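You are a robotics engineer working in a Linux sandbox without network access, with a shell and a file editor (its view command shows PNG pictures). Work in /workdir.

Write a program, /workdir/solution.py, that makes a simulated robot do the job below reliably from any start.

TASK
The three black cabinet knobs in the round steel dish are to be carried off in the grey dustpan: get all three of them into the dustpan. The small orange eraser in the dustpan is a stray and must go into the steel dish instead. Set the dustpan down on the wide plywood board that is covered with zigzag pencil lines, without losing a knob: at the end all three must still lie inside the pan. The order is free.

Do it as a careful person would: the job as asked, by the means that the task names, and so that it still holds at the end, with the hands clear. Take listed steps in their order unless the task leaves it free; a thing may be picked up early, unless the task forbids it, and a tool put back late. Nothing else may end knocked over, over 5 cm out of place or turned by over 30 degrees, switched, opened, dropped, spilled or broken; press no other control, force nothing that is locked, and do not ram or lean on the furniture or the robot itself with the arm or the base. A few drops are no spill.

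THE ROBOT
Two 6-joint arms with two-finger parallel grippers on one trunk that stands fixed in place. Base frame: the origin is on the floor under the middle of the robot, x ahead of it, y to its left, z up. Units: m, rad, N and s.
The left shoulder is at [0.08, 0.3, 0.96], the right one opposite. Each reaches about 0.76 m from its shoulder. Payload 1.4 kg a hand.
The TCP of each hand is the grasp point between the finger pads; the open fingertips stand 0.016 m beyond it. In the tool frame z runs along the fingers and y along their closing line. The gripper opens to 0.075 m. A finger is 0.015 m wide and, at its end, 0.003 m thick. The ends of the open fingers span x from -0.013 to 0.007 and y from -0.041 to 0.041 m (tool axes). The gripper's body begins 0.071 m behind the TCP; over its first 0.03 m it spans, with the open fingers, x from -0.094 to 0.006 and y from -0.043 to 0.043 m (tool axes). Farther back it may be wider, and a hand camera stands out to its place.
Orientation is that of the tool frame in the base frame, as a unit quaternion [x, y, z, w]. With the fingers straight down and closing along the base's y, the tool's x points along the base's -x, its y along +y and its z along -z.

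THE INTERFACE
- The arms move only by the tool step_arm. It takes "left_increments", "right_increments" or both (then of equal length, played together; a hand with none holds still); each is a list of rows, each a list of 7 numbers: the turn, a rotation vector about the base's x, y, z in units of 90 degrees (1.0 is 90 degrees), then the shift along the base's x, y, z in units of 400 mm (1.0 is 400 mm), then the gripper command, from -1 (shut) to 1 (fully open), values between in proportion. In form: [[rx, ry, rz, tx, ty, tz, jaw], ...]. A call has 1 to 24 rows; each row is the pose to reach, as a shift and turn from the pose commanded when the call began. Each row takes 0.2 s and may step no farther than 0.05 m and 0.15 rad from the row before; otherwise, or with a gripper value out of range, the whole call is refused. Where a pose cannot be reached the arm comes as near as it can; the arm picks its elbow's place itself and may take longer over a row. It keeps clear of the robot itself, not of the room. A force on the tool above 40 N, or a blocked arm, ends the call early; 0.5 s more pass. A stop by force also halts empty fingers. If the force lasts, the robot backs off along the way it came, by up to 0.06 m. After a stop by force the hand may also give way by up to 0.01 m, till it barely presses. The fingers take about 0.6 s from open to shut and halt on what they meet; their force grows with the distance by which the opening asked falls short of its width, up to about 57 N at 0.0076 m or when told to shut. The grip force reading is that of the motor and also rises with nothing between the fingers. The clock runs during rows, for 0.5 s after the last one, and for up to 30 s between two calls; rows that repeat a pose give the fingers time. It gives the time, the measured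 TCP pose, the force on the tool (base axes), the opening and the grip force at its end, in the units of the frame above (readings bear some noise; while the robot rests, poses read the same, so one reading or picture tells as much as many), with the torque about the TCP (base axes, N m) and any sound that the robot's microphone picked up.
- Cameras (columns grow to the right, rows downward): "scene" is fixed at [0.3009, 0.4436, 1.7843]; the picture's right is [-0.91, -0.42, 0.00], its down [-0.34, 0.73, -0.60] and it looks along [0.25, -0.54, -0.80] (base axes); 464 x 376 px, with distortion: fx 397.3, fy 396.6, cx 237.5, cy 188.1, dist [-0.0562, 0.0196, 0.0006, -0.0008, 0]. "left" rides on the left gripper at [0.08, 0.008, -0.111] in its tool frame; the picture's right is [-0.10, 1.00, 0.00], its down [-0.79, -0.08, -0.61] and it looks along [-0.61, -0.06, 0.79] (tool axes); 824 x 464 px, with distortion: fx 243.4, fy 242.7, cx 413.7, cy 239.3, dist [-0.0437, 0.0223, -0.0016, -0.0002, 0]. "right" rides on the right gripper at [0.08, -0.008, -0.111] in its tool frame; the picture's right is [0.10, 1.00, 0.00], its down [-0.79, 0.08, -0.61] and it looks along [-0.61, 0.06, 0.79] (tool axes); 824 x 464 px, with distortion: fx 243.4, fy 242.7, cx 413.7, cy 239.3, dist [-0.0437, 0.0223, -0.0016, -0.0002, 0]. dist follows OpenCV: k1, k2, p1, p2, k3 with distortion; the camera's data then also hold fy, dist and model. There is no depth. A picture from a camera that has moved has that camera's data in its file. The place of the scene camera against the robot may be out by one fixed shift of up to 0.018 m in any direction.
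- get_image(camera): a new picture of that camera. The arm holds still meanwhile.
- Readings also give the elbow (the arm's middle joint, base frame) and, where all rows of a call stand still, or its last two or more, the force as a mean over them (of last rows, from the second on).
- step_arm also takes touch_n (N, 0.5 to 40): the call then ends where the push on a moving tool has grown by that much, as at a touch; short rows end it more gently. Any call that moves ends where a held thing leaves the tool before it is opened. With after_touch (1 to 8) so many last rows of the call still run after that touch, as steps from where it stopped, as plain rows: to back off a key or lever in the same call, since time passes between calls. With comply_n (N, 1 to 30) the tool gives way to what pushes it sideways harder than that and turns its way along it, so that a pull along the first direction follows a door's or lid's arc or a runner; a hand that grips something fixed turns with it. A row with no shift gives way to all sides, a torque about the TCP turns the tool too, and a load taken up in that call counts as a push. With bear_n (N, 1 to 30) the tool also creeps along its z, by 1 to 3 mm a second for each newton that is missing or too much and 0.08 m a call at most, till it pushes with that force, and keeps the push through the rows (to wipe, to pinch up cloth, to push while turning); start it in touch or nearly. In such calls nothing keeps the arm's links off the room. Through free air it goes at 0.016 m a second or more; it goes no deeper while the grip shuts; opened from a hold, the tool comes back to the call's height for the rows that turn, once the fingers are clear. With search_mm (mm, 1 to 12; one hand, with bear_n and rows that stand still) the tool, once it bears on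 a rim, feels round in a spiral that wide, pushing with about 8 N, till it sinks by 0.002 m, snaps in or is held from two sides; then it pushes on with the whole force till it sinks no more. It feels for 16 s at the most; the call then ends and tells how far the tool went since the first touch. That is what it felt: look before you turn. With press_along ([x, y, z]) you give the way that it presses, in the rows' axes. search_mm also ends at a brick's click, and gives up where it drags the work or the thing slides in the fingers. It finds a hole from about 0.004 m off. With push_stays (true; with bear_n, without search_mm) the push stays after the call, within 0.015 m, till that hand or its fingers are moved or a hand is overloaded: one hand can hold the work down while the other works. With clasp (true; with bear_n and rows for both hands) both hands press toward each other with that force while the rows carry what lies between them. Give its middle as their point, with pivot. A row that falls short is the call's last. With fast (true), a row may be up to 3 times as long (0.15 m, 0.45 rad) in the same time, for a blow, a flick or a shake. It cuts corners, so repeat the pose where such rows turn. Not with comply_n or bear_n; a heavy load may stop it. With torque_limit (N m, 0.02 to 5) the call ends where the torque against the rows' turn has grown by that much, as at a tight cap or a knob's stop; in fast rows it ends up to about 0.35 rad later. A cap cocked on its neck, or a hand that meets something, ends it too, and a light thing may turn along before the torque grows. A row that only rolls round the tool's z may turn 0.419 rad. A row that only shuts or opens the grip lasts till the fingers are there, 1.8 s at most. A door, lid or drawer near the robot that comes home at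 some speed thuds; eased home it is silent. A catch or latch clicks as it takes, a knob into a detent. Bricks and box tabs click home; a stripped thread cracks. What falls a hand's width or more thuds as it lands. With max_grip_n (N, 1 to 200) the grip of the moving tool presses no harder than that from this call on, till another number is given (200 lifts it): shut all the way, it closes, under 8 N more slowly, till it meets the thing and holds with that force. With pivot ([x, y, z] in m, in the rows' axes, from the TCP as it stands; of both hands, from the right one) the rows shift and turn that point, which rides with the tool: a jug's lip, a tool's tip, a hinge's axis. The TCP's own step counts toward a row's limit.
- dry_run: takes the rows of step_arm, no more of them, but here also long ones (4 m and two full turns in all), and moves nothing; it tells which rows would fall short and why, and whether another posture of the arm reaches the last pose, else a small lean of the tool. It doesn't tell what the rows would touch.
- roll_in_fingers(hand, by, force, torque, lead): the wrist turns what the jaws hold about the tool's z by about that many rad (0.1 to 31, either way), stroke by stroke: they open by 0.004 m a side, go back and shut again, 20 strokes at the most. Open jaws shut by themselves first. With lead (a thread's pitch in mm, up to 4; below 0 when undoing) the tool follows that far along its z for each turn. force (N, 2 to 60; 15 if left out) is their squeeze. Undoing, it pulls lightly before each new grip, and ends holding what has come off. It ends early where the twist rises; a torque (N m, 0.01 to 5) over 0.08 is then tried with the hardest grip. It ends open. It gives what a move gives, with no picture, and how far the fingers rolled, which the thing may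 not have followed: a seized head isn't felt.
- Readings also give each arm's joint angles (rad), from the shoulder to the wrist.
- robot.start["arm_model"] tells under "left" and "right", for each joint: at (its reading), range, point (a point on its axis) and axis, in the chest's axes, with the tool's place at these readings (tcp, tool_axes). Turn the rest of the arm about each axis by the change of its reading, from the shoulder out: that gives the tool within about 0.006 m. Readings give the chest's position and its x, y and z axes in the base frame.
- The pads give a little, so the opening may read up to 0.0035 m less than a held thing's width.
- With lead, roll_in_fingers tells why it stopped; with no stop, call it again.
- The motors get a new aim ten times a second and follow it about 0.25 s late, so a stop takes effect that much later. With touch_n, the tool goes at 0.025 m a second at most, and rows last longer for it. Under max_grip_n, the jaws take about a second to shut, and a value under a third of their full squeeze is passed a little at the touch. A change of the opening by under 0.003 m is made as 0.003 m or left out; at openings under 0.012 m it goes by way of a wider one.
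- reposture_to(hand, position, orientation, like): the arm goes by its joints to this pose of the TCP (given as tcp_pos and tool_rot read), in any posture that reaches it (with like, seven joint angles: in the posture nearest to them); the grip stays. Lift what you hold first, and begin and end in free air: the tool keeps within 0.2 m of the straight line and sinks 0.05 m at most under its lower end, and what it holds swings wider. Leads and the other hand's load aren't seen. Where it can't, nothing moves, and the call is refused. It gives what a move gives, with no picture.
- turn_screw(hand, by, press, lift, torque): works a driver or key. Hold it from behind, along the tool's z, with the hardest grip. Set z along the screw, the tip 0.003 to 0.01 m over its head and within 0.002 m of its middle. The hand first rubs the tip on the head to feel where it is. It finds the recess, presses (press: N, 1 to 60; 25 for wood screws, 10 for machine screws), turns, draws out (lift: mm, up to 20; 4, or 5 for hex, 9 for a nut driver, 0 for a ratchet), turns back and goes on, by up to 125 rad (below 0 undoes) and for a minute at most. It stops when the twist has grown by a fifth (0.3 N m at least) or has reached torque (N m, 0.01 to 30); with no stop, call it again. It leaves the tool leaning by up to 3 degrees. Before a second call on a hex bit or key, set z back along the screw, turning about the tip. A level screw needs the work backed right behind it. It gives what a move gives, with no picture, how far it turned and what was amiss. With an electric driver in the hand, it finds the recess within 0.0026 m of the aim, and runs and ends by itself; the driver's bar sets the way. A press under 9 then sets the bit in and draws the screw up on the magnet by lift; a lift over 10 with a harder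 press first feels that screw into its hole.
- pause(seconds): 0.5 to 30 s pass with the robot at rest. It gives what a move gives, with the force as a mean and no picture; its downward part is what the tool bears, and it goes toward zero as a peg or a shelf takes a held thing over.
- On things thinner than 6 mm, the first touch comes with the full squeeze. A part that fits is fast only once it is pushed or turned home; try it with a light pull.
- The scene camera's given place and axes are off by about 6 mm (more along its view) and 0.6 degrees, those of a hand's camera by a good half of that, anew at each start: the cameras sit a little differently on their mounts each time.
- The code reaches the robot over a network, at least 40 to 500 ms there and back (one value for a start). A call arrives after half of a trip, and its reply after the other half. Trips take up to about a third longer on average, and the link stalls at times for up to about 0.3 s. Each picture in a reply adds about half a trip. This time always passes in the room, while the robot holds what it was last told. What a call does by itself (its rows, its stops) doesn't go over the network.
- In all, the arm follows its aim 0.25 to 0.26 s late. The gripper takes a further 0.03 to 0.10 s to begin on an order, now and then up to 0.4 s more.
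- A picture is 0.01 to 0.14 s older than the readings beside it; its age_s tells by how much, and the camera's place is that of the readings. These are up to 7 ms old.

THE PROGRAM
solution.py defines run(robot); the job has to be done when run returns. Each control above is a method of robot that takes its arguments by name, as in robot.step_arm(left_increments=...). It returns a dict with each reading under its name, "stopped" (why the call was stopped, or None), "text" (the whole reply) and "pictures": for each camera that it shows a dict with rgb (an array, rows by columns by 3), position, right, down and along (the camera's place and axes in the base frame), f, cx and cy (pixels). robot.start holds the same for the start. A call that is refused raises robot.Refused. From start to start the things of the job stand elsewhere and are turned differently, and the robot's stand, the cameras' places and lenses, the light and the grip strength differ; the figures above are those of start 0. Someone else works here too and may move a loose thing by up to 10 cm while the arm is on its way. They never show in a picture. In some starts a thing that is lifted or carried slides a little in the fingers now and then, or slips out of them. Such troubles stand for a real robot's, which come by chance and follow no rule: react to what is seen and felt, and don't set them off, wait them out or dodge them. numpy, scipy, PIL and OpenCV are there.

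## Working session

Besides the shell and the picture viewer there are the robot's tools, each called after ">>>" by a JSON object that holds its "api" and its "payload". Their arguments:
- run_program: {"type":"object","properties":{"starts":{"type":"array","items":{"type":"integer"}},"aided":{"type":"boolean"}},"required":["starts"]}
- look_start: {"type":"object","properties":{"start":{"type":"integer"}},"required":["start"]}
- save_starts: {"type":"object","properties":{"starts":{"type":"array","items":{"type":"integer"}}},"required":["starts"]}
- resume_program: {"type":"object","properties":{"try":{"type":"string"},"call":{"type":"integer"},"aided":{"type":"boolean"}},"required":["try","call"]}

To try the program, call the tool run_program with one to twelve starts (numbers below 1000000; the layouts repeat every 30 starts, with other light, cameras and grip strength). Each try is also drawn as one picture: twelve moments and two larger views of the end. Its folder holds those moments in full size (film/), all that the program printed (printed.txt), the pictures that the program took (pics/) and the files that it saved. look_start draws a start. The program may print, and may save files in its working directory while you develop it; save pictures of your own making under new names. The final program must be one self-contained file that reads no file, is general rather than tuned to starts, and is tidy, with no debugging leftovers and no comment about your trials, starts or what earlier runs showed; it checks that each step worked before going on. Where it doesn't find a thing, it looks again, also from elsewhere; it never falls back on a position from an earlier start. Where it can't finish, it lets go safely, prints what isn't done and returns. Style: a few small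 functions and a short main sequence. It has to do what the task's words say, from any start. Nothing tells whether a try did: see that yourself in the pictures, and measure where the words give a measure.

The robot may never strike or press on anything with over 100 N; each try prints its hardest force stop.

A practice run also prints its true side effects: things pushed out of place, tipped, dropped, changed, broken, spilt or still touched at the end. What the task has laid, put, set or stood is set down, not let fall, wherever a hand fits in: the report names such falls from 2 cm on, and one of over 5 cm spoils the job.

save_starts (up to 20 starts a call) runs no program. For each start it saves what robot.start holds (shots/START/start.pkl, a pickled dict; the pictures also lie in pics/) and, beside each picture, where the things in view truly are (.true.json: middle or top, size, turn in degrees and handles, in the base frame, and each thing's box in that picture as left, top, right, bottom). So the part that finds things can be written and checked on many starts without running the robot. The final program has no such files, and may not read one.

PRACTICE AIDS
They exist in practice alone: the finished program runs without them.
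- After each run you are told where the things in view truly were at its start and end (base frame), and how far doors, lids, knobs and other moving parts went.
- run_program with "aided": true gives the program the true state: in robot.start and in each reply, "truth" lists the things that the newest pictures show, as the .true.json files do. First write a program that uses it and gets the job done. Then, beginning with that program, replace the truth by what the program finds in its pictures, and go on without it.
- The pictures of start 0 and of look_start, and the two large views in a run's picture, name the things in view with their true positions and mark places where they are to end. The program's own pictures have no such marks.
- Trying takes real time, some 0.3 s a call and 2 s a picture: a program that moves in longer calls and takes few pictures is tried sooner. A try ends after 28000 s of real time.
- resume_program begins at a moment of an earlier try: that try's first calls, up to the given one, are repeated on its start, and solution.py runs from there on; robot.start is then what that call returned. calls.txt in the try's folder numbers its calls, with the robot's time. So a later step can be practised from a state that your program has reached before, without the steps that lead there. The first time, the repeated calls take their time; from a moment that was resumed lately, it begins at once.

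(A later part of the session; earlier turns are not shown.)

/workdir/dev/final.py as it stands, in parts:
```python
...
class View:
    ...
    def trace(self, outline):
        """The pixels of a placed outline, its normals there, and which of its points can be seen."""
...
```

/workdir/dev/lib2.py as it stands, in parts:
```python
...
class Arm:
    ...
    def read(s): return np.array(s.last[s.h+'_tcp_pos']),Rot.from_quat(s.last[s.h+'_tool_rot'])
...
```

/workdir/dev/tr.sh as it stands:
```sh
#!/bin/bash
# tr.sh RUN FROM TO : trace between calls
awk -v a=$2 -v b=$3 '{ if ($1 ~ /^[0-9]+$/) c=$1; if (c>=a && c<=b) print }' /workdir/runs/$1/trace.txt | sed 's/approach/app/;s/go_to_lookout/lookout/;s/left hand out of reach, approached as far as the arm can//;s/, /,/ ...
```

>>> {"api": "run_program", "payload": {"starts": [6,7,9,10,11,13,14,16], "aided": true}}

```text
start 6: the program ran to its end; ended at 279 s after 255 calls; force stops 0; side effects: knob was dropped, not set down; knob was dropped, not set down; cabinet knob was let fall 5 cm into its place; cabinet knob was let fall 7 cm into its place; picture: runs/020_start6/film.png
truly, at the start (base frame, m): cabinet knob middle [0.54, 0.315, 0.926], turned 0.0 degrees; dustpan middle [0.598, 0.08, 0.932], turned -180.0 degrees; cabinet knob middle [0.54, 0.265, 0.926], turned 0.0 degrees; eraser middle [0.6, 0.15, 0.909], turned 0.0 degrees; steel parts dish middle [0.565, 0.29, 0.921], turned 0.0 degrees; cabinet knob middle [0.59, 0.29, 0.926], turned 0.0 degrees; dustpan top [0.56, 0.08, 0.905], turned -180.0 degrees; penciled shelf panel middle [0.605, -0.318, 0.909], turned -76.0 degrees; cleat middle [0.819, 0.253, 0.927], turned -95.0 degrees; first cleat screw middle [0.825, 0.323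, 0.945], slid to 0.0 (shut 0.0, open 0.024); second cleat screw middle [0.812, 0.184, 0.945], slid to 0.0 (shut 0.0, open 0.024); shelf end middle [0.844, 0.26, 0.909], turned -84.0 degrees
truly, at the end (base frame, m): cabinet knob middle [0.639, -0.278, 0.934], turned -24.0 degrees; dustpan middle [0.629, -0.331, 0.95], turned 163.0 degrees; cabinet knob middle [0.635, -0.332, 0.934], turned -68.0 degrees; eraser middle [0.56, 0.289, 0.92], turned -3.0 degrees; steel parts dish middle [0.565, 0.29, 0.921], turned 0.0 degrees; cabinet knob middle [0.589, -0.378, 0.934], turned -37.0 degrees; dustpan top [0.593, -0.32, 0.923], turned 163.0 degrees; penciled shelf panel middle [0.605, -0.318, 0.909], turned -76.0 degrees; first cleat screw middle [0.825, 0.323, 0.945], slid to 0.0 (shut 0.0, open 0.024)
truly, parts that move: first cleat screw slides from 0 (shut) to 24 (open) mm: 0 at the start, 0 to 0 on the way, 0 at the end; second cleat screw slides from 0 (shut) to 24 (open) mm: 0 at the start, 0 to 0 on the way, 0 at the end; first nail slides from 0 (shut) to 26 (open) mm: 0 at the start, 0 to 0 on the way, 0 at the end; second nail slides from 0 (shut) to 26 (open) mm: 0 at the start, 0 to 0 on the way, 0 at the end; cordless drill chuck turns from 0 (shut) to 360 (open) degrees: 0 at the start, 0 to 0 on the way, 0 at the end
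TEST DROP knob from 975 [([57, 74, 27], 1), ([36, 0, 16], 0), ([22, 208, 26], 0)]
The knob slipped out of the fingers.
TEST DROP knob from 983 [([59, 74, 27], 1), ([38, 0, 16], 0), ([-15, -10, 16], 0)]
The knob slipped out of the fingers.
calls 255 real 446s lost 0 picks 6 backs 0 searches 4 far 3

start 7: the program ran to its end; ended at 211 s after 222 calls; force stops 0; side effects: none; picture: runs/020_start7/film.png
truly, at the start (base frame, m): cabinet knob middle [0.54, 0.265, 0.926], turned 0.0 degrees; dustpan middle [0.598, 0.03, 0.932], turned -180.0 degrees; cabinet knob middle [0.54, 0.215, 0.926], turned 0.0 degrees; eraser middle [0.6, 0.1, 0.909], turned 0.0 degrees; steel parts dish middle [0.565, 0.24, 0.921], turned 0.0 degrees; cabinet knob middle [0.59, 0.24, 0.926], turned 0.0 degrees; dustpan top [0.56, 0.03, 0.905], turned -180.0 degrees; penciled shelf panel middle [0.624, -0.357, 0.909], turned 162.0 degrees; second nail middle [0.798, -0.134, 0.958], slid to 0.0 (shut 0.0, open 0.026)
truly, at the end (base frame, m): cabinet knob middle [0.632, -0.355, 0.934], turned -6.0 degrees; dustpan middle [0.644, -0.37, 0.95], turned 162.0 degrees; cabinet knob middle [0.595, -0.322, 0.934], turned -25.0 degrees; eraser middle [0.569, 0.238, 0.92], turned -5.0 degrees; steel parts dish middle [0.565, 0.24, 0.921], turned 0.0 degrees; cabinet knob middle [0.585, -0.406, 0.934], turned -107.0 degrees; dustpan top [0.608, -0.358, 0.923], turned 162.0 degrees; penciled shelf panel middle [0.624, -0.357, 0.909], turned 162.0 degrees; vise handle middle [0.417, 0.75, 0.946], turned to -0.0 degrees (shut 0.0, open 360.0); vise jaw middle [0.526, 0.75, 0.961], slid to 0.05 (shut 0.0, open 0.08)
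truly, parts that move: second nail slides from 0 (shut) to 26 (open) mm: 0 at the start, 0 to 0 on the way, 0 at the end; second cleat screw slides from 0 (shut) to 24 (open) mm: 0 at the start, 0 to 0 on the way, 0 at the end; first cleat screw slides from 0 (shut) to 24 (open) mm: 0 at the start, 0 to 0 on the way, 0 at the end; first nail slides from 0 (shut) to 26 (open) mm: 0 at the start, 0 to 0 on the way, 0 at the end; cordless drill chuck turns from 0 (shut) to 360 (open) degrees: 0 at the start, 0 to 0 on the way, 0 at the end; cordless drill trigger slides from 0 (shut) to 8 (open) mm: -0 at the start, -0 to -0 on the way, -0 at the end; cordless drill direction switch slides from -4 (shut) to 4 (open) mm: 4 at the start, 4 to 4 on the way, 4 at the end; vise handle turns from 0 (shut) to 360 (open) degrees: -0 at the start, -0 to -0 on the way, -0 at the end
TEST DROP knob from 973 [([29, 10, 16], 0), ([37, 209, 26], 0), ([-8, 3, 16], 0)]
The knob slipped out of the fingers.
TEST DROP knob from 985 [([27, 7, 16], 0), ([-17, -25, 16], 0), ([-1, -56, 16], 0)]
The knob slipped out of the fingers.
calls 222 real 373s lost 0 picks 6 backs 0 searches 4 far 1

start 9: the program ran to its end; ended at 323 s after 278 calls; force stops 0; side effects: knob was dropped, not set down; cabinet knob was let fall 6 cm into its place; picture: runs/020_start9/film.png
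truly, at the start (base frame, m): cabinet knob middle [0.54, 0.265, 0.926], turned 0.0 degrees; dustpan middle [0.598, 0.03, 0.932], turned -180.0 degrees; cabinet knob middle [0.54, 0.215, 0.926], turned 0.0 degrees; eraser middle [0.6, 0.1, 0.909], turned 0.0 degrees; steel parts dish middle [0.565, 0.24, 0.921], turned 0.0 degrees; cabinet knob middle [0.59, 0.24, 0.926], turned 0.0 degrees; dustpan top [0.56, 0.03, 0.905], turned -180.0 degrees; penciled shelf panel middle [0.587, -0.326, 0.909], turned 90.0 degrees; second nail middle [0.798, -0.134, 0.958], slid to 0.0 (shut 0.0, open 0.026)
truly, at the end (base frame, m): cabinet knob middle [0.53, -0.31, 0.935], turned -27.0 degrees; dustpan middle [0.607, -0.338, 0.95], turned 163.0 degrees; cabinet knob middle [0.531, -0.349, 0.934], turned -49.0 degrees; eraser middle [0.567, 0.239, 0.92], turned -6.0 degrees; steel parts dish middle [0.565, 0.24, 0.921], turned 0.0 degrees; cabinet knob middle [0.583, -0.33, 0.934], turned -57.0 degrees; dustpan top [0.57, -0.327, 0.923], turned 163.0 degrees; penciled shelf panel middle [0.587, -0.326, 0.909], turned 90.0 degrees; vise jaw middle [0.526, 0.75, 0.961], slid to 0.05 (shut 0.0, open 0.08); first cleat screw middle [0.825, 0.273, 0.945], slid to 0.0 (shut 0.0, open 0.024)
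truly, parts that move: second nail slides from 0 (shut) to 26 (open) mm: 0 at the start, 0 to 0 on the way, 0 at the end; second cleat screw slides from 0 (shut) to 24 (open) mm: 0 at the start, 0 to 0 on the way, 0 at the end; first cleat screw slides from 0 (shut) to 24 (open) mm: 0 at the start, 0 to 0 on the way, 0 at the end; first nail slides from 0 (shut) to 26 (open) mm: 0 at the start, 0 to 0 on the way, 0 at the end; cordless drill chuck turns from 0 (shut) to 360 (open) degrees: 0 at the start, 0 to 0 on the way, 0 at the end; cordless drill trigger slides from 0 (shut) to 8 (open) mm: -0 at the start, -0 to -0 on the way, -0 at the end; vise jaw slides from 0 (shut) to 80 (open) mm: 50 at the start, 50 to 50 on the way, 50 at the end; vise handle turns from 0 (shut) to 360 (open) degrees: -0 at the start, -0 to -0 on the way, -0 at the end
The knob slipped out of the fingers.
TEST DROP knob from 961 [([23, 204, 26], 0), ([-15, 11, 16], 0), ([-13, 56, 16], 0)]
The knob slipped out of the fingers.
TEST DROP knob from 977 [([-34, 32, 16], 0), ([-35, -37, 16], 0), ([9, -5, 16], 0)]
The knob slipped out of the fingers.
The pan slipped out of the fingers.
calls 278 real 517s lost 0 picks 7 backs 0 searches 4 far 2

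start 10: the program ran to its end; ended at 261 s after 242 calls; force stops 0; side effects: none; picture: runs/020_start10/film.png
truly, at the start (base frame, m): cabinet knob middle [0.54, 0.215, 0.926], turned 0.0 degrees; dustpan middle [0.598, -0.02, 0.932], turned -180.0 degrees; cabinet knob middle [0.54, 0.165, 0.926], turned 0.0 degrees; eraser middle [0.6, 0.05, 0.909], turned 0.0 degrees; steel parts dish middle [0.565, 0.19, 0.921], turned 0.0 degrees; cabinet knob middle [0.59, 0.19, 0.926], turned 0.0 degrees; dustpan top [0.56, -0.02, 0.905], turned -180.0 degrees; penciled shelf panel middle [0.572, -0.438, 0.909], turned 85.0 degrees; second nail middle [0.798, -0.184, 0.958], slid to 0.0 (shut 0.0, open 0.026); vise jaw middle [0.526, 0.7, 0.961], slid to 0.05 (shut 0.0, open 0.08); trim strip middle [0.795, -0.124, 0.941], turned -87.0 degrees; first cleat screw middle [0.825, 0.223, 0.945], slid to 0.0 (shut 0.0, open 0.024); cleat middle [0.819, 0.153, 0.927], turned -95.0 degrees; pine batten middle [0.807, -0.12, 0.919], turned -94.0 degrees
truly, at the end (base frame, m): cabinet knob middle [0.533, -0.423, 0.934], turned -10.0 degrees; dustpan middle [0.591, -0.451, 0.95], turned 162.0 degrees; cabinet knob middle [0.541, -0.385, 0.934], turned -21.0 degrees; eraser middle [0.572, 0.186, 0.92], turned -13.0 degrees; steel parts dish middle [0.565, 0.19, 0.921], turned 0.0 degrees; cabinet knob middle [0.502, -0.466, 0.935], turned -79.0 degrees; dustpan top [0.555, -0.44, 0.923], turned 162.0 degrees; penciled shelf panel middle [0.572, -0.438, 0.909], turned 85.0 degrees; vise handle middle [0.417, 0.7, 0.946], turned to -0.0 degrees (shut 0.0, open 360.0); vise jaw middle [0.526, 0.7, 0.961], slid to 0.05 (shut 0.0, open 0.08);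 cordless drill chuck middle [0.848, 0.46, 1.102], turned to 0.0 degrees (shut 0.0, open 360.0)
truly, parts that move: second nail slides from 0 (shut) to 26 (open) mm: 0 at the start, 0 to 0 on the way, 0 at the end; vise jaw slides from 0 (shut) to 80 (open) mm: 50 at the start, 50 to 50 on the way, 50 at the end; first cleat screw slides from 0 (shut) to 24 (open) mm: 0 at the start, 0 to 0 on the way, 0 at the end; second cleat screw slides from 0 (shut) to 24 (open) mm: 0 at the start, 0 to 0 on the way, 0 at the end; first nail slides from 0 (shut) to 26 (open) mm: 0 at the start, 0 to 0 on the way, 0 at the end; cordless drill chuck turns from 0 (shut) to 360 (open) degrees: 0 at the start, 0 to 0 on the way, 0 at the end; cordless drill trigger slides from 0 (shut) to 8 (open) mm: -0 at the start, -0 to -0 on the way, -0 at the end; cordless drill direction switch slides from -4 (shut) to 4 (open) mm: 4 at the start, 4 to 4 on the way, 4 at the end
TEST DROP knob from 983 [([-21, -1, 16], 0), ([4, -7, 16], 108), ([27, 208, 26], 0)]
The knob slipped out of the fingers.
TEST DROP knob from 984 [([-30, 10, 16], 0), ([-38, 53, 16], 108), ([25, 40, 16], 0)]
The knob slipped out of the fingers.
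calls 242 real 455s lost 0 picks 7 backs 0 searches 4 far 2

start 11: the program ran to its end; ended at 342 s after 312 calls; force stops 0; side effects: knob was dropped, not set down; cabinet knob was let fall 5 cm into its place; picture: runs/020_start11/film.png
truly, at the start (base frame, m): cabinet knob middle [0.54, 0.215, 0.926], turned 0.0 degrees; dustpan middle [0.598, -0.02, 0.932], turned -180.0 degrees; cabinet knob middle [0.54, 0.165, 0.926], turned 0.0 degrees; eraser middle [0.6, 0.05, 0.909], turned 0.0 degrees; steel parts dish middle [0.565, 0.19, 0.921], turned 0.0 degrees; cabinet knob middle [0.59, 0.19, 0.926], turned 0.0 degrees; dustpan top [0.56, -0.02, 0.905], turned -180.0 degrees; penciled shelf panel middle [0.584, -0.379, 0.909], turned 74.0 degrees; vise handle middle [0.417, 0.7, 0.946], turned to -0.0 degrees (shut 0.0, open 360.0); second nail middle [0.798, -0.184, 0.958], slid to 0.0 (shut 0.0, open 0.026); vise jaw middle [0.526, 0.7, 0.961], slid to 0.05 (shut 0.0, open 0.08); trim strip middle [0.795, -0.124, 0.941], turned -87.0 degrees; first cleat screw middle [0.825, 0.223, 0.945], slid to 0.0 (shut 0.0, open 0.024); pine batten middle [0.807, -0.12, 0.919], turned -94.0 degrees; cleat middle [0.819, 0.153, 0.927], turned -95.0 degrees
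truly, at the end (base frame, m): cabinet knob middle [0.578, -0.361, 0.934], turned -6.0 degrees; dustpan middle [0.606, -0.393, 0.95], turned 162.0 degrees; cabinet knob middle [0.503, -0.366, 0.935], turned -69.0 degrees; eraser middle [0.566, 0.186, 0.92], turned -11.0 degrees; steel parts dish middle [0.565, 0.19, 0.921], turned 0.0 degrees; cabinet knob middle [0.613, -0.418, 0.934], turned -129.0 degrees; dustpan top [0.57, -0.381, 0.923], turned 162.0 degrees; penciled shelf panel middle [0.584, -0.379, 0.909], turned 74.0 degrees; vise handle middle [0.417, 0.7, 0.946], turned to -0.0 degrees (shut 0.0, open 360.0); vise jaw middle [0.526, 0.7, 0.961], slid to 0.05 (shut 0.0, open 0.08); cordless drill chuck middle [0.848, 0.46, 1.102], turned to 0.0 degrees (shut 0.0, open 360.0); trim strip middle [0.795, -0.124, 0.941], turned -87.0 degrees
truly, parts that move: vise handle turns from 0 (shut) to 360 (open) degrees: -0 at the start, -0 to -0 on the way, -0 at the end; second nail slides from 0 (shut) to 26 (open) mm: 0 at the start, 0 to 0 on the way, 0 at the end; vise jaw slides from 0 (shut) to 80 (open) mm: 50 at the start, 50 to 50 on the way, 50 at the end; first cleat screw slides from 0 (shut) to 24 (open) mm: 0 at the start, 0 to 0 on the way, 0 at the end; second cleat screw slides from 0 (shut) to 24 (open) mm: 0 at the start, 0 to 0 on the way, 0 at the end; first nail slides from 0 (shut) to 26 (open) mm: 0 at the start, 0 to 0 on the way, 0 at the end; cordless drill chuck turns from 0 (shut) to 360 (open) degrees: 0 at the start, 0 to 0 on the way, 0 at the end; cordless drill trigger slides from 0 (shut) to 8 (open) mm: -0 at the start, -0 to -0 on the way, -0 at the end
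TEST DROP knob from 972 [([0, 21, 16], 0), ([38, -6, 16], 0), ([29, 210, 26], 0)]
The knob slipped out of the fingers.
TEST DROP knob from 980 [([0, 23, 16], 0), ([56, 16, 16], 108), ([38, -5, 16], 0)]
The knob slipped out of the fingers.
The knob slipped out of the fingers.
calls 312 real 585s lost 0 picks 6 backs 0 searches 4 far 37

start 13: the program ran to its end; ended at 248 s after 222 calls; force stops 0; side effects: knob was dropped, not set down; cabinet knob was let fall 7 cm into its place; picture: runs/020_start13/film.png
truly, at the start (base frame, m): cabinet knob middle [0.54, 0.265, 0.926], turned 0.0 degrees; dustpan middle [0.598, 0.03, 0.932], turned -180.0 degrees; cabinet knob middle [0.54, 0.215, 0.926], turned 0.0 degrees; eraser middle [0.6, 0.1, 0.909], turned 0.0 degrees; steel parts dish middle [0.565, 0.24, 0.921], turned 0.0 degrees; cabinet knob middle [0.59, 0.24, 0.926], turned 0.0 degrees; dustpan top [0.56, 0.03, 0.905], turned -180.0 degrees; penciled shelf panel middle [0.61, -0.276, 0.909], turned -87.0 degrees; second nail middle [0.798, -0.134, 0.958], slid to 0.0 (shut 0.0, open 0.026)
truly, at the end (base frame, m): cabinet knob middle [0.59, -0.31, 0.934], turned 55.0 degrees; dustpan middle [0.629, -0.288, 0.95], turned 163.0 degrees; cabinet knob middle [0.623, -0.277, 0.934], turned -70.0 degrees; eraser middle [0.57, 0.238, 0.92], turned -7.0 degrees; steel parts dish middle [0.565, 0.24, 0.921], turned 0.0 degrees; cabinet knob middle [0.569, -0.329, 0.934], turned -39.0 degrees; dustpan top [0.593, -0.276, 0.923], turned 163.0 degrees; penciled shelf panel middle [0.61, -0.276, 0.909], turned -87.0 degrees; trim strip middle [0.795, -0.074, 0.941], turned -87.0 degrees; vise handle middle [0.417, 0.75, 0.946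], turned to -0.0 degrees (shut 0.0, open 360.0); vise jaw middle [0.526, 0.75, 0.961], slid to 0.05 (shut 0.0, open 0.08); pine batten middle [0.807, -0.07, 0.919], turned -94.0 degrees; cordless drill chuck middle [0.848, 0.51, 1.102], turned to 0.0 degrees (shut 0.0, open 360.0)
truly, parts that move: second nail slides from 0 (shut) to 26 (open) mm: 0 at the start, 0 to 0 on the way, 0 at the end; second cleat screw slides from 0 (shut) to 24 (open) mm: 0 at the start, 0 to 0 on the way, 0 at the end; first cleat screw slides from 0 (shut) to 24 (open) mm: 0 at the start, 0 to 0 on the way, 0 at the end; first nail slides from 0 (shut) to 26 (open) mm: 0 at the start, 0 to 0 on the way, 0 at the end; cordless drill chuck turns from 0 (shut) to 360 (open) degrees: 0 at the start, 0 to 0 on the way, 0 at the end; cordless drill trigger slides from 0 (shut) to 8 (open) mm: -0 at the start, -0 to -0 on the way, -0 at the end; cordless drill direction switch slides from -4 (shut) to 4 (open) mm: 4 at the start, 4 to 4 on the way, 4 at the end; vise handle turns from 0 (shut) to 360 (open) degrees: -0 at the start, -0 to -0 on the way, -0 at the end
TEST DROP knob from 968 [([67, 24, 16], 108), ([38, -2, 16], 0), ([35, 206, 26], 0)]
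The knob slipped out of the fingers.
TEST DROP knob from 986 [([71, 27, 16], 108), ([42, 1, 16], 0), ([-7, -2, 16], 0)]
The knob slipped out of the fingers.
calls 222 real 438s lost 0 picks 6 backs 0 searches 4 far 1

start 14: the program ran to its end; ended at 258 s after 230 calls; force stops 0; side effects: none; picture: runs/020_start14/film.png
truly, at the start (base frame, m): cabinet knob middle [0.54, 0.265, 0.926], turned 0.0 degrees; dustpan middle [0.598, 0.03, 0.932], turned -180.0 degrees; cabinet knob middle [0.54, 0.215, 0.926], turned 0.0 degrees; eraser middle [0.6, 0.1, 0.909], turned 0.0 degrees; steel parts dish middle [0.565, 0.24, 0.921], turned 0.0 degrees; cabinet knob middle [0.59, 0.24, 0.926], turned 0.0 degrees; dustpan top [0.56, 0.03, 0.905], turned -180.0 degrees; penciled shelf panel middle [0.631, -0.326, 0.909], turned -8.0 degrees; second nail middle [0.798, -0.134, 0.958], slid to 0.0 (shut 0.0, open 0.026)
truly, at the end (base frame, m): cabinet knob middle [0.537, -0.322, 0.935], turned -54.0 degrees; dustpan middle [0.652, -0.339, 0.95], turned 163.0 degrees; cabinet knob middle [0.656, -0.331, 0.934], turned -86.0 degrees; eraser middle [0.571, 0.238, 0.92], turned -5.0 degrees; steel parts dish middle [0.565, 0.24, 0.921], turned 0.0 degrees; cabinet knob middle [0.604, -0.367, 0.934], turned -10.0 degrees; dustpan top [0.616, -0.328, 0.923], turned 163.0 degrees; penciled shelf panel middle [0.631, -0.326, 0.909], turned -8.0 degrees; vise handle middle [0.417, 0.75, 0.946], turned to -0.0 degrees (shut 0.0, open 360.0); vise jaw middle [0.526, 0.75, 0.961], slid to 0.05 (shut 0.0, open 0.08)
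truly, parts that move: second nail slides from 0 (shut) to 26 (open) mm: 0 at the start, 0 to 0 on the way, 0 at the end; second cleat screw slides from 0 (shut) to 24 (open) mm: 0 at the start, 0 to 0 on the way, 0 at the end; first cleat screw slides from 0 (shut) to 24 (open) mm: 0 at the start, 0 to 0 on the way, 0 at the end; first nail slides from 0 (shut) to 26 (open) mm: 0 at the start, 0 to 0 on the way, 0 at the end; cordless drill chuck turns from 0 (shut) to 360 (open) degrees: 0 at the start, 0 to 0 on the way, 0 at the end; cordless drill trigger slides from 0 (shut) to 8 (open) mm: -0 at the start, -0 to -0 on the way, -0 at the end; cordless drill direction switch slides from -4 (shut) to 4 (open) mm: 4 at the start, 4 to 4 on the way, 4 at the end; vise handle turns from 0 (shut) to 360 (open) degrees: -0 at the start, -0 to -0 on the way, -0 at the end
TEST DROP knob from 967 [([42, 211, 26], 0), ([46, 12, 16], 0), ([-23, 60, 16], 0)]
The knob slipped out of the fingers.
TEST DROP knob from 981 [([13, 15, 16], 107), ([47, 5, 16], 0), ([9, -44, 16], 0)]
The knob slipped out of the fingers.
calls 230 real 417s lost 0 picks 6 backs 0 searches 4 far 1

start 16: the program ran to its end; ended at 285 s after 227 calls; force stops 0; side effects: cabinet knob was let fall 5 cm into its place; picture: runs/020_start16/film.png
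truly, at the start (base frame, m): cabinet knob middle [0.54, 0.215, 0.926], turned 0.0 degrees; dustpan middle [0.598, -0.02, 0.932], turned -180.0 degrees; cabinet knob middle [0.54, 0.165, 0.926], turned 0.0 degrees; eraser middle [0.6, 0.05, 0.909], turned 0.0 degrees; steel parts dish middle [0.565, 0.19, 0.921], turned 0.0 degrees; cabinet knob middle [0.59, 0.19, 0.926], turned 0.0 degrees; dustpan top [0.56, -0.02, 0.905], turned -180.0 degrees; penciled shelf panel middle [0.569, -0.368, 0.909], turned 97.0 degrees; vise jaw middle [0.526, 0.7, 0.961], slid to 0.05 (shut 0.0, open 0.08); first cleat screw middle [0.825, 0.223, 0.945], slid to 0.0 (shut 0.0, open 0.024); cleat middle [0.819, 0.153, 0.927], turned -95.0 degrees
truly, at the end (base frame, m): cabinet knob middle [0.521, -0.392, 0.934], turned -6.0 degrees; dustpan middle [0.593, -0.382, 0.95], turned 163.0 degrees; cabinet knob middle [0.537, -0.277, 0.935], turned -85.0 degrees; eraser middle [0.569, 0.187, 0.92], turned -12.0 degrees; steel parts dish middle [0.565, 0.19, 0.921], turned 0.0 degrees; cabinet knob middle [0.574, -0.378, 0.934], turned -76.0 degrees; dustpan top [0.557, -0.371, 0.923], turned 163.0 degrees; penciled shelf panel middle [0.569, -0.368, 0.909], turned 97.0 degrees; vise jaw middle [0.526, 0.7, 0.961], slid to 0.05 (shut 0.0, open 0.08); cordless drill chuck middle [0.848, 0.46, 1.102], turned to 0.0 degrees (shut 0.0, open 360.0); trim strip middle [0.795, -0.124, 0.941], turned -87.0 degrees
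truly, parts that move: vise jaw slides from 0 (shut) to 80 (open) mm: 50 at the start, 50 to 50 on the way, 50 at the end; first cleat screw slides from 0 (shut) to 24 (open) mm: 0 at the start, 0 to 0 on the way, 0 at the end; second cleat screw slides from 0 (shut) to 24 (open) mm: 0 at the start, 0 to 0 on the way, 0 at the end; first nail slides from 0 (shut) to 26 (open) mm: 0 at the start, 0 to 0 on the way, 0 at the end; second nail slides from 0 (shut) to 26 (open) mm: 0 at the start, 0 to 0 on the way, 0 at the end; cordless drill chuck turns from 0 (shut) to 360 (open) degrees: 0 at the start, 0 to 0 on the way, 0 at the end
TEST DROP knob from 980 [([-4, 18, 16], 0), ([24, -1, 16], 0), ([35, 211, 26], 0)]
The knob slipped out of the fingers.
TEST DROP knob from 984 [([-23, -26, 16], 0), ([-20, 5, 16], 108), ([23, 2, 16], 0)]
The knob slipped out of the fingers.
calls 227 real 438s lost 0 picks 6 backs 0 searches 4 far 0
```

```bash
cd /workdir; cat > dev/k2.sh <<'E'
#!/bin/bash
# k2.sh RUN : knob events from the first test drop to the pan carry
grep -E "GRIP knob|TRUE|FIND knob|pick/grip|TEST|release|held thing|take_pan/grip|LOWERED" runs/$1/trace.txt | awk '/TEST|held thing/{on=1} on{print} /take_pan/{exit}' | sed 's/, /,/g;s/^ *//;s/ F \[.*Tx [-0-9.]* w / w /;s/ q4.*//;s/\(eraser\|pan\|dish\|board\) \[[^;]*;* *//g;s/ d \[[^]]*\]//;s/knob //g' | grep -v "9[4-9][0-9]\] y[-0-9]* t[0-9]*$" | grep -v '^TRUE *$' | cut -c1-${2:-125}
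E
chmod +x dev/k2.sh; for s in 6 9; do echo == $s; dev/k2.sh 020_start$s; done
```

```text
== 6
TEST DROP
TRUE [625,156,927] y24 t1; 
FIND  -> [611,81,903] y0 t0 0.76; [597,289,914] y0 t0 0.73;
FIND  -> [597,286,914] y0 t0 0.85; [610,78,903] y0 t0 0.75;
FIND  -> [610,82,903] y0 t0 0.77; [598,288,914] y0 t0 0.77;
FIND  -> [611,80,903] y0 t0 0.75; [597,288,914] y0 t0 0.75;
GRIP [597,286,914] slant 0.00 [0,0,5] open 44 cost 0.0
FIND [597,286] -> [596,290,914] y0 t0 0.72;
FIND [597,286] -> [594,289,914] y0 t0 0.70;
LOWERED [1,0,1]
83 94s l pick/grip at [596,290,920] [-1,29] w 0.0296
TEST DROP
TRUE [551,72,916] y-17 t0
FIND  -> [559,72,903] y0 t0 0.77; [611,81,903] y0 t0 0.74;
FIND  -> [557,68,903] y0 t0 0.80; [611,76,903] y0 t0 0.73;
FIND  -> [557,70,903] y0 t0 0.82; [610,79,903] y0 t0 0.76;
FIND  -> [558,70,903] y0 t0 0.77; [611,79,903] y0 t0 0.73;
GRIP [557,70,903] slant 0.00 [0,0,5] open 44 cost 0.0
FIND [557,70] -> [556,68,903] y0 t0 0.86;
FIND [557,70] -> [556,68,903] y0 t0 0.89;
LOWERED [1,-1,2]
114 130s l pick/grip at [558,69,910] [-24,29] w 0.0296
LOWERED [-1,0,1]
TRUE [573,24,917] y-20 t4
130 144s l put/release/grip at [577,16,910] [-29,38] w 0.0447
TRUE [625,157,927] y24 t1; [605,82,916] y-51 t0; [575,24,916] y-20 t0; 
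FIND  -> [611,81,903] y0 t0 0.76; [580,23,903] y0 t0 0.76;
FIND  -> [580,19,903] y0 t0 0.78; [611,76,903] y0 t0 0.75;
FIND  -> [610,79,903] y0 t0 0.77;
FIND  -> [610,79,903] y0 t0 0.74; [580,21,903] y0 t0 0.71;
LOWERED [1,0,1]
149 170s l pick/grip at [600,146,911] [-8,31] w 0.0213
TRUE [623,155,987] y25 t2; 
TRUE [564,292,1004] y31 t1; 
TRUE [581,295,983] y32 t1; 
LOWERED [2,1,0]
TRUE [591,298,938] y32 t1; 
167 186s l put/release/grip at [566,283,922] [-3,32] w 0.0361
TRUE [591,297,938] y32 t0; 
FIND  -> [579,20,903] y0 t0 0.76; [610,293,914] y0 t0 0.72; [609,77,903] y0 t0 0.71;
GRIP [610,293,914] slant 0.30 [0,0,5] open 44 cost 0.6
FIND [610,293] -> [605,299,914] y0 t0 0.65;
FIND [610,293] -> [606,298,914] y0 t0 0.72;
LOWERED [1,1,1]
183 204s l pick/grip at [608,299,920] [17,30] w 0.027
TRUE [589,302,991] y27 t19; 
TRUE [560,148,1000] y-8 t20
LOWERED [3,-1,1]
TRUE [596,141,926] y-8 t19
202 221s l put/release/grip at [610,129,911] [-18,35] w 0.0419
TRUE [593,136,916] y-7 t0; [605,83,916] y-51 t0; [575,25,916] y-20 t0; 
FIND  -> [611,83,903] y0 t0 0.74; [581,25,903] y0 t0 0.72; [599,136,903] y0 t0 0.72;
LOWERED [0,0,0]
220 243s r take_pan/grip at [583,-46,927] [1,44] w 0.0026
== 9
26 32s l put/approach at [555,52,980] [-25,39] w 0.0
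FIND  -> [559,56,903] y0 t0 0.84; [543,273,914] y0 t0 0.81; [593,250,914] y0 t0 0.70;
GRIP [543,273,914] slant -0.60 [0,0,5] open 44 cost 0.9
FIND [543,273] -> [543,270,914] y0 t0 0.69;
FIND [543,273] -> [542,270,914] y0 t0 0.64;
LOWERED [0,-1,1]
37 46s l pick/grip at [543,270,920] [-38,29] w 0.0295
TEST DROP
TRUE [554,92,916] y16 t0
FIND  -> [557,53,903] y0 t0 0.83; [557,98,903] y0 t0 0.79; [594,246,914] y0 t0 0.73;
GRIP [557,53,903] slant -0.45 [0,0,5] open 44 cost 1.0
FIND [557,53] -> [555,52,903] y0 t0 0.91;
FIND [557,53] -> [554,54,903] y0 t0 0.88;
LOWERED [1,-1,1]
62 75s l pick/grip at [556,53,910] [-52,38] w 0.0298
LOWERED [1,-2,2]
TRUE [530,-3,916] y-31 t1
78 92s l put/release/grip at [534,1,911] [-33,38] w 0.0449
TRUE [531,0,916] y-31 t0; [555,94,916] y16 t0; 
FIND  -> [534,3,903] y0 t0 0.81; [558,98,903] y0 t0 0.80; [594,243,914] y0 t0 0.69;
GRIP [558,98,903] slant 0.90 [0,0,5] open 44 cost 6.1
FIND [558,98] -> [557,97,903] y0 t0 0.78;
FIND [558,98] -> [557,98,903] y0 t0 0.75;
FIND [558,98] -> [557,98,903] y0 t0 0.75;
LOWERED [1,0,1]
96 114s l pick/grip at [558,99,910] [29,42] w 0.0298
TRUE [532,-1,916] y-31 t0; [556,97,979] y16 t5; 
LOWERED [2,-1,0]
TRUE [577,31,916] y-40 t1
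114 132s l put/release/grip at [577,36,910] [-27,42] w 0.0447
TRUE [533,1,916] y-31 t0; [577,33,916] y-40 t0; 
FIND  -> [536,6,903] y0 t0 0.82; [581,38,903] y0 t0 0.78; [594,245,914] y0 t0 0.70;
GRIP [594,245,914] slant 0.00 [0,0,5] open 44 cost 0.0
TRUE [574,214,926] y1 t0
FIND [594,245] -> None
FIND  -> [536,5,903] y0 t0 0.82; [580,36,903] y0 t0 0.80; [577,217,914] y0 t0 0.76;
GRIP [577,217,914] slant 0.00 [0,0,5] open 44 cost 0.0
FIND [577,217] -> [580,218,914] y0 t0 0.85;
FIND [577,217] -> [579,218,914] y0 t0 0.80;
LOWERED [2,-1,3]
134 158s l pick/grip at [581,219,922] [-9,29] w 0.0295
TEST DROP
TRUE [534,70,916] y-13 t0
FIND  -> [581,37,903] y0 t0 0.79; [536,7,903] y0 t0 0.79; [537,75,903] y0 t0 0.75;
GRIP [537,75,903] slant -0.15 [0,0,5] open 44 cost 0.2
FIND [537,75] -> [537,75,903] y0 t0 0.79;
FIND [537,75] -> [537,75,903] y0 t0 0.76;
LOWERED [1,0,2]
TRUE [535,70,916] y-13 t0
158 186s l pick/grip at [540,75,910] [-33,30] w 0.0295
LOWERED [2,-1,1]
TRUE [522,34,917] y-9 t1
173 201s l put/release/grip at [527,39,911] [-30,30] w 0.0445
TRUE [522,35,917] y-9 t0; [533,2,916] y-31 t0; [578,33,916] y-40 t0; 
FIND  -> [581,38,903] y0 t0 0.79; [537,7,903] y0 t0 0.70; [525,40,903] y0 t0 0.69;
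LOWERED [0,0,-1]
188 219s l pick/grip at [598,108,910] [-2,38] w 0.021
LOWERED [2,0,-2]
207 238s l put/release/grip at [562,238,919] [-8,39] w 0.0358
FIND  -> [581,36,903] y0 t0 0.77; [537,4,903] y0 t0 0.68; [525,38,903] y0 t0 0.69;
LOWERED [0,-1,-1]
226 264s r take_pan/grip at [590,-92,926] [0,43] w 0.0027
```

```bash
cd /workdir; for s in 13 16 11; do echo == $s; dev/k2.sh 020_start$s | head -48; done
```

```text
== 13
TEST DROP
TRUE [622,58,916] y-13 t108
FIND  -> [586,33,903] y0 t0 0.76; [581,240,914] y0 t0 0.74; [614,59,903] y210 t60 0.68;
GRIP [581,240,914] slant 0.00 [0,0,5] open 44 cost 0.0
FIND [581,240] -> [582,239,914] y0 t0 0.75;
FIND [581,240] -> [579,238,914] y0 t0 0.80;
LOWERED [-1,1,1]
73 86s l pick/grip at [578,239,920] [-7,28] w 0.0297
TEST DROP
TRUE [544,29,916] y-17 t0
FIND  -> [536,29,903] y0 t0 0.84; [585,32,903] y0 t0 0.74; [613,57,903] y270 t107 0.68;
GRIP [536,29,903] slant 0.00 [0,0,5] open 44 cost 0.0
FIND [536,29] -> [535,27,903] y0 t0 0.87;
FIND [536,29] -> [533,27,903] y0 t0 0.88;
LOWERED [1,-1,1]
93 108s l pick/grip at [535,26,909] [-30,31] w 0.0297
LOWERED [-1,-1,0]
TRUE [552,-29,917] y-21 t1
109 124s l put/release/grip at [542,-33,909] [-35,38] w 0.0447
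TRUE [552,-29,916] y-21 t0
FIND  -> [544,-29,903] y0 t0 0.80; [613,57,903] y270 t107 0.74; [585,32,903] y0 t0 0.74;
GRIP [613,57,903] slant 0.60 [1,-3,10] open 48 cost 7.9
FIND [613,57] -> [611,51,903] y270 t107 0.57;
FIND [613,57] -> [609,50,903] y282 t107 0.53;
LOWERED [2,-1,0]
TRUE [593,33,916] y-60 t0
122 140s l pick/grip at [608,52,914] [9,44] w 0.0243
TRUE [625,60,982] y13 t89; [588,39,916] y-53 t0
LOWERED [3,-2,-3]
TRUE [548,27,919] y-27 t89; [589,39,916] y-53 t0
139 157s l put/release/grip at [533,24,911] [-30,45] w 0.0393
TRUE [547,23,916] y-43 t108; 
FIND  -> [535,20,903] y240 t107 0.82; [540,-32,903] y0 t0 0.80; [577,35,903] y0 t0 0.76;
LOWERED [1,-1,0]
152 173s l pick/grip at [582,91,911] [-5,33] w 0.0213
LOWERED [4,-1,0]
171 192s l put/release/grip at [552,230,921] [-9,34] w 0.036
FIND  -> [537,-35,903] y0 t0 0.82; [533,17,903] y240 t107 0.79; [575,32,903] y0 t0 0.79;
LOWERED [1,0,0]
188 213s r take_pan/grip at [576,-84,923] [1,37] w 0.0027
== 16
TEST DROP
TRUE [551,-3,916] y15 t0; [579,-22,916] y-59 t0
FIND  -> [591,186,914] y0 t0 0.71; [571,-22,903] y0 t0 0.64; [545,-4,903] y0 t0 0.65;
GRIP [545,-4,903] slant 0.00 [0,0,5] open 44 cost 0.0
FIND [545,-4] -> [543,-10,903] y0 t0 0.65;
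FIND [545,-4] -> [543,-9,903] y0 t0 0.61;
LOWERED [1,-1,2]
76 99s l pick/grip at [544,-12,911] [-33,34] w 0.0296
LOWERED [2,-2,1]
TRUE [533,-50,917] y10 t1
91 116s l put/release/grip at [528,-56,912] [-37,37] w 0.0446
TRUE [532,-50,916] y10 t0; [578,-22,916] y-58 t0; 
FIND  -> [525,-50,903] y0 t0 0.78; [571,-25,903] y0 t0 0.73; [591,185,914] y0 t0 0.73;
GRIP [591,185,914] slant 0.00 [0,0,5] open 44 cost 0.0
FIND [591,185] -> [592,186,914] y0 t0 0.82;
FIND [591,185] -> [591,186,914] y0 t0 0.79; [588,187,914] y0 t0 0.52;
LOWERED [0,-2,3]
108 138s l pick/grip at [593,187,923] [-11,29] w 0.0296
TEST DROP
TRUE [535,-19,916] y-9 t108; 
FIND  -> [524,-50,903] y0 t0 0.71; [571,-24,903] y0 t0 0.69; [528,-20,903] y0 t180 0.56;
GRIP [528,-20,903] slant -0.60 [-3,-1,5] open 44 cost 2.2
FIND [528,-20] -> [531,-25,903] y101 t60 0.61;
FIND [528,-20] -> [526,-22,903] y120 t107 0.57;
LOWERED [1,-1,2]
TRUE [532,-51,916] y10 t0; [535,-19,916] y-18 t107
131 167s l pick/grip at [526,-28,910] [-69,39] w 0.0274
TRUE [532,-52,916] y11 t0; [530,-23,980] y-26 t111; [578,-23,916] y-58 t0
LOWERED [3,-1,7]
TRUE [519,36,917] y17 t112
145 184s l put/release/grip at [521,30,917] [-30,40] w 0.0423
TRUE [519,35,916] y19 t107
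FIND  -> [524,-54,903] y0 t0 0.79; [571,-27,903] y0 t0 0.73; [515,32,903] y176 t107 0.64;
LOWERED [1,-1,1]
TRUE [519,35,917] y19 t107; 
158 202s l pick/grip at [589,38,911] [-9,38] w 0.0211
TRUE [579,-23,916] y-58 t0; 
LOWERED [3,-1,1]
177 223s l put/release/grip at [561,178,923] [-15,39] w 0.0359
FIND  -> [522,-53,903] y0 t0 0.76; [570,-27,903] y0 t0 0.73; [514,33,903] y175 t107 0.62;
LOWERED [0,0,1]
195 246s r take_pan/grip at [581,-157,929] [2,34] w 0.0027
== 11
TEST DROP
TRUE [561,1,916] y12 t0; [599,-26,916] y-87 t0
FIND  -> [593,189,914] y0 t0 0.78; [601,-25,903] y0 t0 0.69; [563,3,903] y0 t0 0.74;
GRIP [593,189,914] slant 0.00 [0,0,5] open 44 cost 0.0
FIND [593,189] -> [593,189,914] y0 t0 0.80;
FIND [593,189] -> [592,189,914] y0 t0 0.76;
LOWERED [2,-1,3]
72 81s l pick/grip at [595,189,922] [-11,29] w 0.0297
TEST DROP
TRUE [561,2,916] y12 t0; [617,-5,916] y160 t108
FIND  -> [563,2,903] y0 t0 0.73; [601,-26,903] y0 t0 0.70; [618,-5,903] y161 t107 0.57;
GRIP [601,-26,903] slant 0.15 [0,0,5] open 44 cost 16.4
FIND [601,-26] -> [616,-10,903] y0 t180 0.73; [597,-30,903] y0 t0 0.65;
FIND [601,-26] -> [617,-10,903] y150 t107 0.55; [582,-16,903] y120 t107 0.55;
FIND  -> [561,1,903] y0 t0 0.70; [599,-28,903] y0 t0 0.66; [616,-8,903] y161 t107 0.58;
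GRIP [599,-28,903] slant 0.15 [-1,-3,5] open 44 cost 17.0
FIND [599,-28] -> [615,-11,903] y0 t180 0.74; [596,-31,903] y0 t0 0.70;
FIND [599,-28] -> [616,-10,903] y150 t107 0.53; [581,-16,903] y120 t107 0.56; [591,-26,903] y0 t0 0.52;
FIND [599,-28] -> None
FIND  -> [561,0,903] y0 t0 0.72; [598,-29,903] y0 t0 0.68; [616,-9,903] y156 t107 0.58;
GRIP [616,-9,903] slant 0.45 [0,-3,10] open 48 cost 14.6
FIND [616,-9] -> [618,-13,903] y0 t180 0.65;
FIND [616,-9] -> [619,-13,903] y0 t180 0.62;
FIND [616,-9] -> [620,-13,903] y150 t107 0.60;
FIND [616,-9] -> [620,-13,903] y150 t107 0.60;
FIND [616,-9] -> [620,-13,903] y152 t107 0.61;
LOWERED [-31,16,49]
FIND  -> [596,-30,903] y0 t0 0.76; [559,-1,903] y0 t0 0.76; [615,-9,903] y150 t107 0.66;
GRIP [615,-9,903] slant 0.45 [0,-3,10] open 48 cost 14.6
FIND [615,-9] -> [596,-29,903] y0 t0 0.72; [615,-10,903] y150 t107 0.66;
FIND [615,-9] -> [617,-12,903] y0 t180 0.82; [597,-29,903] y0 t0 0.62;
FIND [615,-9] -> [616,-11,903] y0 t180 0.75; [597,-29,903] y0 t0 0.65;
FIND [615,-9] -> [617,-12,903] y0 t180 0.75; [596,-29,903] y0 t0 0.61;
FIND [615,-9] -> [618,-12,903] y0 t180 0.70; [596,-29,903] y0 t0 0.59;
LOWERED [-13,13,31]
FIND  -> [597,-28,903] y0 t0 0.76; [559,0,903] y0 t0 0.76; [615,-7,903] y150 t107 0.69;
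LOWERED [-26,43,129]
FIND  -> [560,0,903] y0 t0 0.72; [598,-28,903] y0 t0 0.71; [615,-7,903] y150 t107 0.67;
LOWERED [3,-2,39]
FIND  -> [598,-27,903] y0 t0 0.80; [560,2,903] y0 t0 0.67; [616,-6,903] y155 t107 0.58;
GRIP [598,-27,903] slant 0.15 [0,0,5] open 44 cost 16.4
FIND [598,-27] -> [598,-26,903] y0 t0 0.80; [615,-9,903] y176 t107 0.55;
FIND [598,-27] -> [597,-26,903] y0 t0 0.79; [615,-9,903] y152 t60 0.53;
FIND [598,-27] -> [597,-26,903] y0 t0 0.78; [614,-9,903] y151 t60 0.53;
FIND [598,-27] -> [597,-26,903] y0 t0 0.81; [614,-9,903] y151 t60 0.53;
FIND [598,-27] -> [596,-26,903] y0 t0 0.80; [614,-9,903] y172 t107 0.55;
LOWERED [-39,189,207]
FIND  -> [562,2,903] y0 t0 0.70; [600,-26,903] y0 t0 0.67; [622,-6,903] y117 t60 0.58;
```

```bash
cd /workdir; cat > dev/t32.py <<'E'
import re,sys,numpy as np
for run in sys.argv[1:]:
    L=open(f'/workdir/runs/{run}/trace.txt').read().split('\n'); print('==',run)
    cur=None
    for l in L:
        m=re.match(r'(\d+) (\d+)s ([lr]) (\S+) d .* at \[(.*?)\] .* w (\S+)',l)
        if 'TEST DROP' in l: print('   drop at',last,'t',t); cur=None
        if not m: continue
        p=np.array(eval(m[5])); t=int(m[2]); last=p
        if 'held thing' in l: print('   slip at',p,'t',t); cur=None
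        if m[4].endswith('pick/grip') and .026<float(m[6])<.031 or m[4].endswith('pick/grip') and .012<float(m[6])<.019 or m[4].endswith('pick/grip') and .023<float(m[6])<.026:
            cur=[p] if p[2]<918 else None; t0=t; w=m[6]
        elif cur is not None:
            cur.append(p)
            if 'release' in m[4]:
                c=np.array(cur)-cur[0]; print('   repick',cur[0],'t',t0,'w',w,'maxlift',c[:,2].max(),'max3d %.0f'%np.linalg.norm(c,axis=1).max(),'maxlat %.0f'%np.linalg.norm(c[:,:2],axis=1).max(),'moved %.0f'%np.linalg.norm(c[-1]),'held',t-t0); cur=None
E
python3 dev/t32.py 019_start{1,2,4,8,7} 020_start{7,10,14,6,9,13,16}
```

```text
== 019_start1
   drop at [555   7 974] t 73
   repick [550  13 916] t 89 w 0.016 maxlift 63 max3d 88 maxlat 76 moved 75 held 18
   drop at [571 150 964] t 183
== 019_start2
   drop at [541  65 965] t 69
   repick [539  62 910] t 85 w 0.0297 maxlift 68 max3d 73 maxlat 27 moved 27 held 13
   drop at [562 241 978] t 152
== 019_start4
   drop at [563  58 983] t 109
   drop at [572 220 975] t 167
== 019_start8
   drop at [543  86 963] t 55
   repick [544  87 910] t 69 w 0.0297 maxlift 61 max3d 75 maxlat 71 moved 71 held 13
   drop at [560 244 978] t 131
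== 019_start7
   drop at [549  50 979] t 63
   repick [549  50 910] t 78 w 0.0297 maxlift 62 max3d 68 maxlat 29 moved 29 held 13
   drop at [577 224 990] t 146
== 020_start7
   drop at [543  34 973] t 60
   repick [540  32 910] t 74 w 0.0299 maxlift 63 max3d 75 maxlat 55 moved 53 held 14
   drop at [535   5 985] t 109
   repick [533  13 909] t 120 w 0.0299 maxlift 64 max3d 92 maxlat 66 moved 50 held 13
== 020_start10
   drop at [596  33 990] t 66
   repick [568 -31 910] t 83 w 0.0291 maxlift 70 max3d 119 maxlat 96 moved 73 held 16
   drop at [590  14 977] t 125
   repick [606   2 910] t 161 w 0.0298 maxlift 70 max3d 132 maxlat 112 moved 108 held 14
== 020_start14
   drop at [522  85 966] t 74
   repick [521  85 912] t 91 w 0.0296 maxlift 68 max3d 105 maxlat 105 moved 102 held 19
   drop at [575  45 983] t 135
   repick [561  50 914] t 148 w 0.0262 maxlift 68 max3d 95 maxlat 66 moved 53 held 18
== 020_start6
   drop at [591 146 972] t 69
   drop at [558  62 986] t 104
   repick [558  69 910] t 130 w 0.0296 maxlift 62 max3d 72 maxlat 60 moved 56 held 14
== 020_start9
   slip at [555  52 980] t 32
   drop at [555 101 959] t 56
   repick [556  53 910] t 75 w 0.0298 maxlift 63 max3d 82 maxlat 56 moved 56 held 17
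   repick [558  99 910] t 114 w 0.0298 maxlift 73 max3d 90 maxlat 66 moved 66 held 18
   drop at [540  76 976] t 168
   repick [540  75 910] t 186 w 0.0295 maxlift 68 max3d 77 maxlat 39 moved 38 held 15
   slip at [ 600 -117 1007] t 271
== 020_start13
   drop at [579  93 971] t 72
   drop at [531  26 986] t 94
   repick [535  26 909] t 108 w 0.0297 maxlift 63 max3d 76 maxlat 61 moved 59 held 16
   repick [608  52 914] t 140 w 0.0243 maxlift 68 max3d 122 maxlat 102 moved 80 held 17
== 020_start16
   drop at [546 -13 974] t 79
   repick [544 -12 911] t 99 w 0.0296 maxlift 72 max3d 83 maxlat 49 moved 47 held 17
   drop at [568  38 983] t 147
   repick [526 -28 910] t 167 w 0.0274 maxlift 66 max3d 101 maxlat 79 moved 59 held 17
```

```bash
cd /workdir; n=$(grep "out of reach" runs/020_start11/trace.txt | sed -n 2p | cut -d' ' -f1); grep "out of reach" runs/020_start11/trace.txt | cut -d' ' -f1 | tr '\n' ' '; echo; dev/tr.sh 020_start11 $((n-5)) $((n+14)) 300 | sed 's/ Tx [-0-9.]* w / w /; s/LOOK.*err/LOOK err/'
```

```text
78 101 103 105 107 109 111 112 118 120 122 124 126 128 129 135 137 139 141 143 145 146 147 151 153 155 157 159 161 162 173 175 177 179 181 183 184 
96 111s l pick/app d [-7,5,-2] at [583,-27,922] [-23,42] F [8,-5,0] w 0.0438 q4 0.79  
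97    LOOK err [0,2,-8] [32,-2,-35] dish? [569,182,900] y2 t0 pan [559,-24,900] y-1 t0 1.7s
      FIND knob [599,-28] -> None
98 113s l pick/rise d [-1,1,51] at [585,-29,976] [-23,48] F [12,-7,3] w 0.0438 q4 0.79  
99 116s l survey/lookout d [-143,243,114] at [442,219,1098] [-8,25] F [3,-1,2] w 0.0747 q4 0.83  
100    LOOK err [0,0,-5] [20,2,-36] dish [569,184,900] y2 t0 pan [559,-22,900] y-1 t0 2.3s
      FIND knob  -> [561,0,903] y0 t0 0.72; [598,-29,903] y0 t0 0.68; [616,-9,903] y156 t107 0.58;
      FIND eraser  -> [592,49,903] y-8 t0 0.99;
      GRIP knob [616,-9,903] slant 0.45 [0,-3,10] open 48 cost 14.6
101 120s l pick/app/travel d [150,-226,-127] at [584,0,972] [-3,43] F [1,0,-2] w 0.0477 q4 0.24  [": row 10 (row 10: the arm can't take that pose from this posture; short by 0.011 m and 0.017 r"]
102    LOOK err [-1,4,-9] [33,3,-33] dish [570,181,900] y2 t0 pan [559,-26,900] y-1 t0 1.8s
      FIND knob [616,-9] -> [618,-13,903] y0 t180 0.65;
103 121s l pick/app d [29,-20,-20] at [584,3,967] [-2,43] F [1,-1,-2] w 0.0477 q4 0.26  [": row 1 (row 1: the arm can't take that pose from this posture; short by 0.018 m and 0.017 rad"]
104    LOOK err [-1,4,-10] [33,4,-34] dish [570,181,900] y2 t0 pan [559,-26,900] y-1 t0 1.8s
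      FIND knob [616,-9] -> [619,-13,903] y0 t180 0.62;
105 123s l pick/app d [28,-18,-19] at [588,1,965] [-2,43] F [1,0,-2] w 0.0477 q4 0.23  [": row 1 (row 1: the arm can't take that pose from this posture; short by 0.016 m and 0.017 rad"]
106    LOOK err [-1,3,-10] [33,3,-34] dish [570,181,900] y2 t0 pan [560,-26,900] y-1 t0 2.2s
      FIND knob [616,-9] -> [620,-13,903] y150 t107 0.60;
107 124s l pick/app d [30,-18,-17] at [588,0,963] [-2,43] F [0,1,-1] w 0.0477 q4 0.23  [": row 1 (row 1: the arm can't take that pose from this posture; short by 0.017 m and 0.017 rad"]
108    LOOK err [-1,3,-9] [33,3,-33] dish [570,181,900] y2 t0 pan [560,-26,900] y-1 t0 1.6s
      FIND knob [616,-9] -> [620,-13,903] y150 t107 0.60;
109 126s l pick/app d [29,-18,-16] at [590,-1,964] [-2,44] F [0,1,-1] w 0.0477 q4 0.23  [": row 1 (row 1: the arm can't take that pose from this posture; short by 0.017 m and 0.017 rad"]
110    LOOK err [-1,3,-10] [33,3,-33] dish [570,181,900] y2 t0 pan [560,-26,900] y-1 t0 1.8s
      FIND knob [616,-9] -> [620,-13,903] y152 t107 0.61;
111 127s l pick/reached/lower d [34,-17,-30] at [592,-2,965] [-3,44] F [0,0,0] w 0.0477 q4 0.23  ["left hand out of reach,apped as far as the arm can: row 1 (row 1: the arm can't take that pose from this posture; short by 0.007 m and 0.0 rad)"]
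112 128s l pick/reached/lower d [32,-16,-30] at [592,-2,963] [-3,44] F [1,1,-1] w 0.0477 q4 0.24  ['left hand out of reach,apped as far as the arm can: row 1 (row 1: the arm is stretched; short by 0.008 m and 0.0 rad)']
      LOWERED [-31,16,49]
114 129s l pick/rise d [-1,1,9] at [594,-3,958] [0,46] F [-6,7,-7] w 0.0477 q4 -0.00  
115 130s l pick/rise d [-2,2,14] at [598,-6,981] [-1,49] F [-5,6,-5] w 0.0477 q4 0.01  
```

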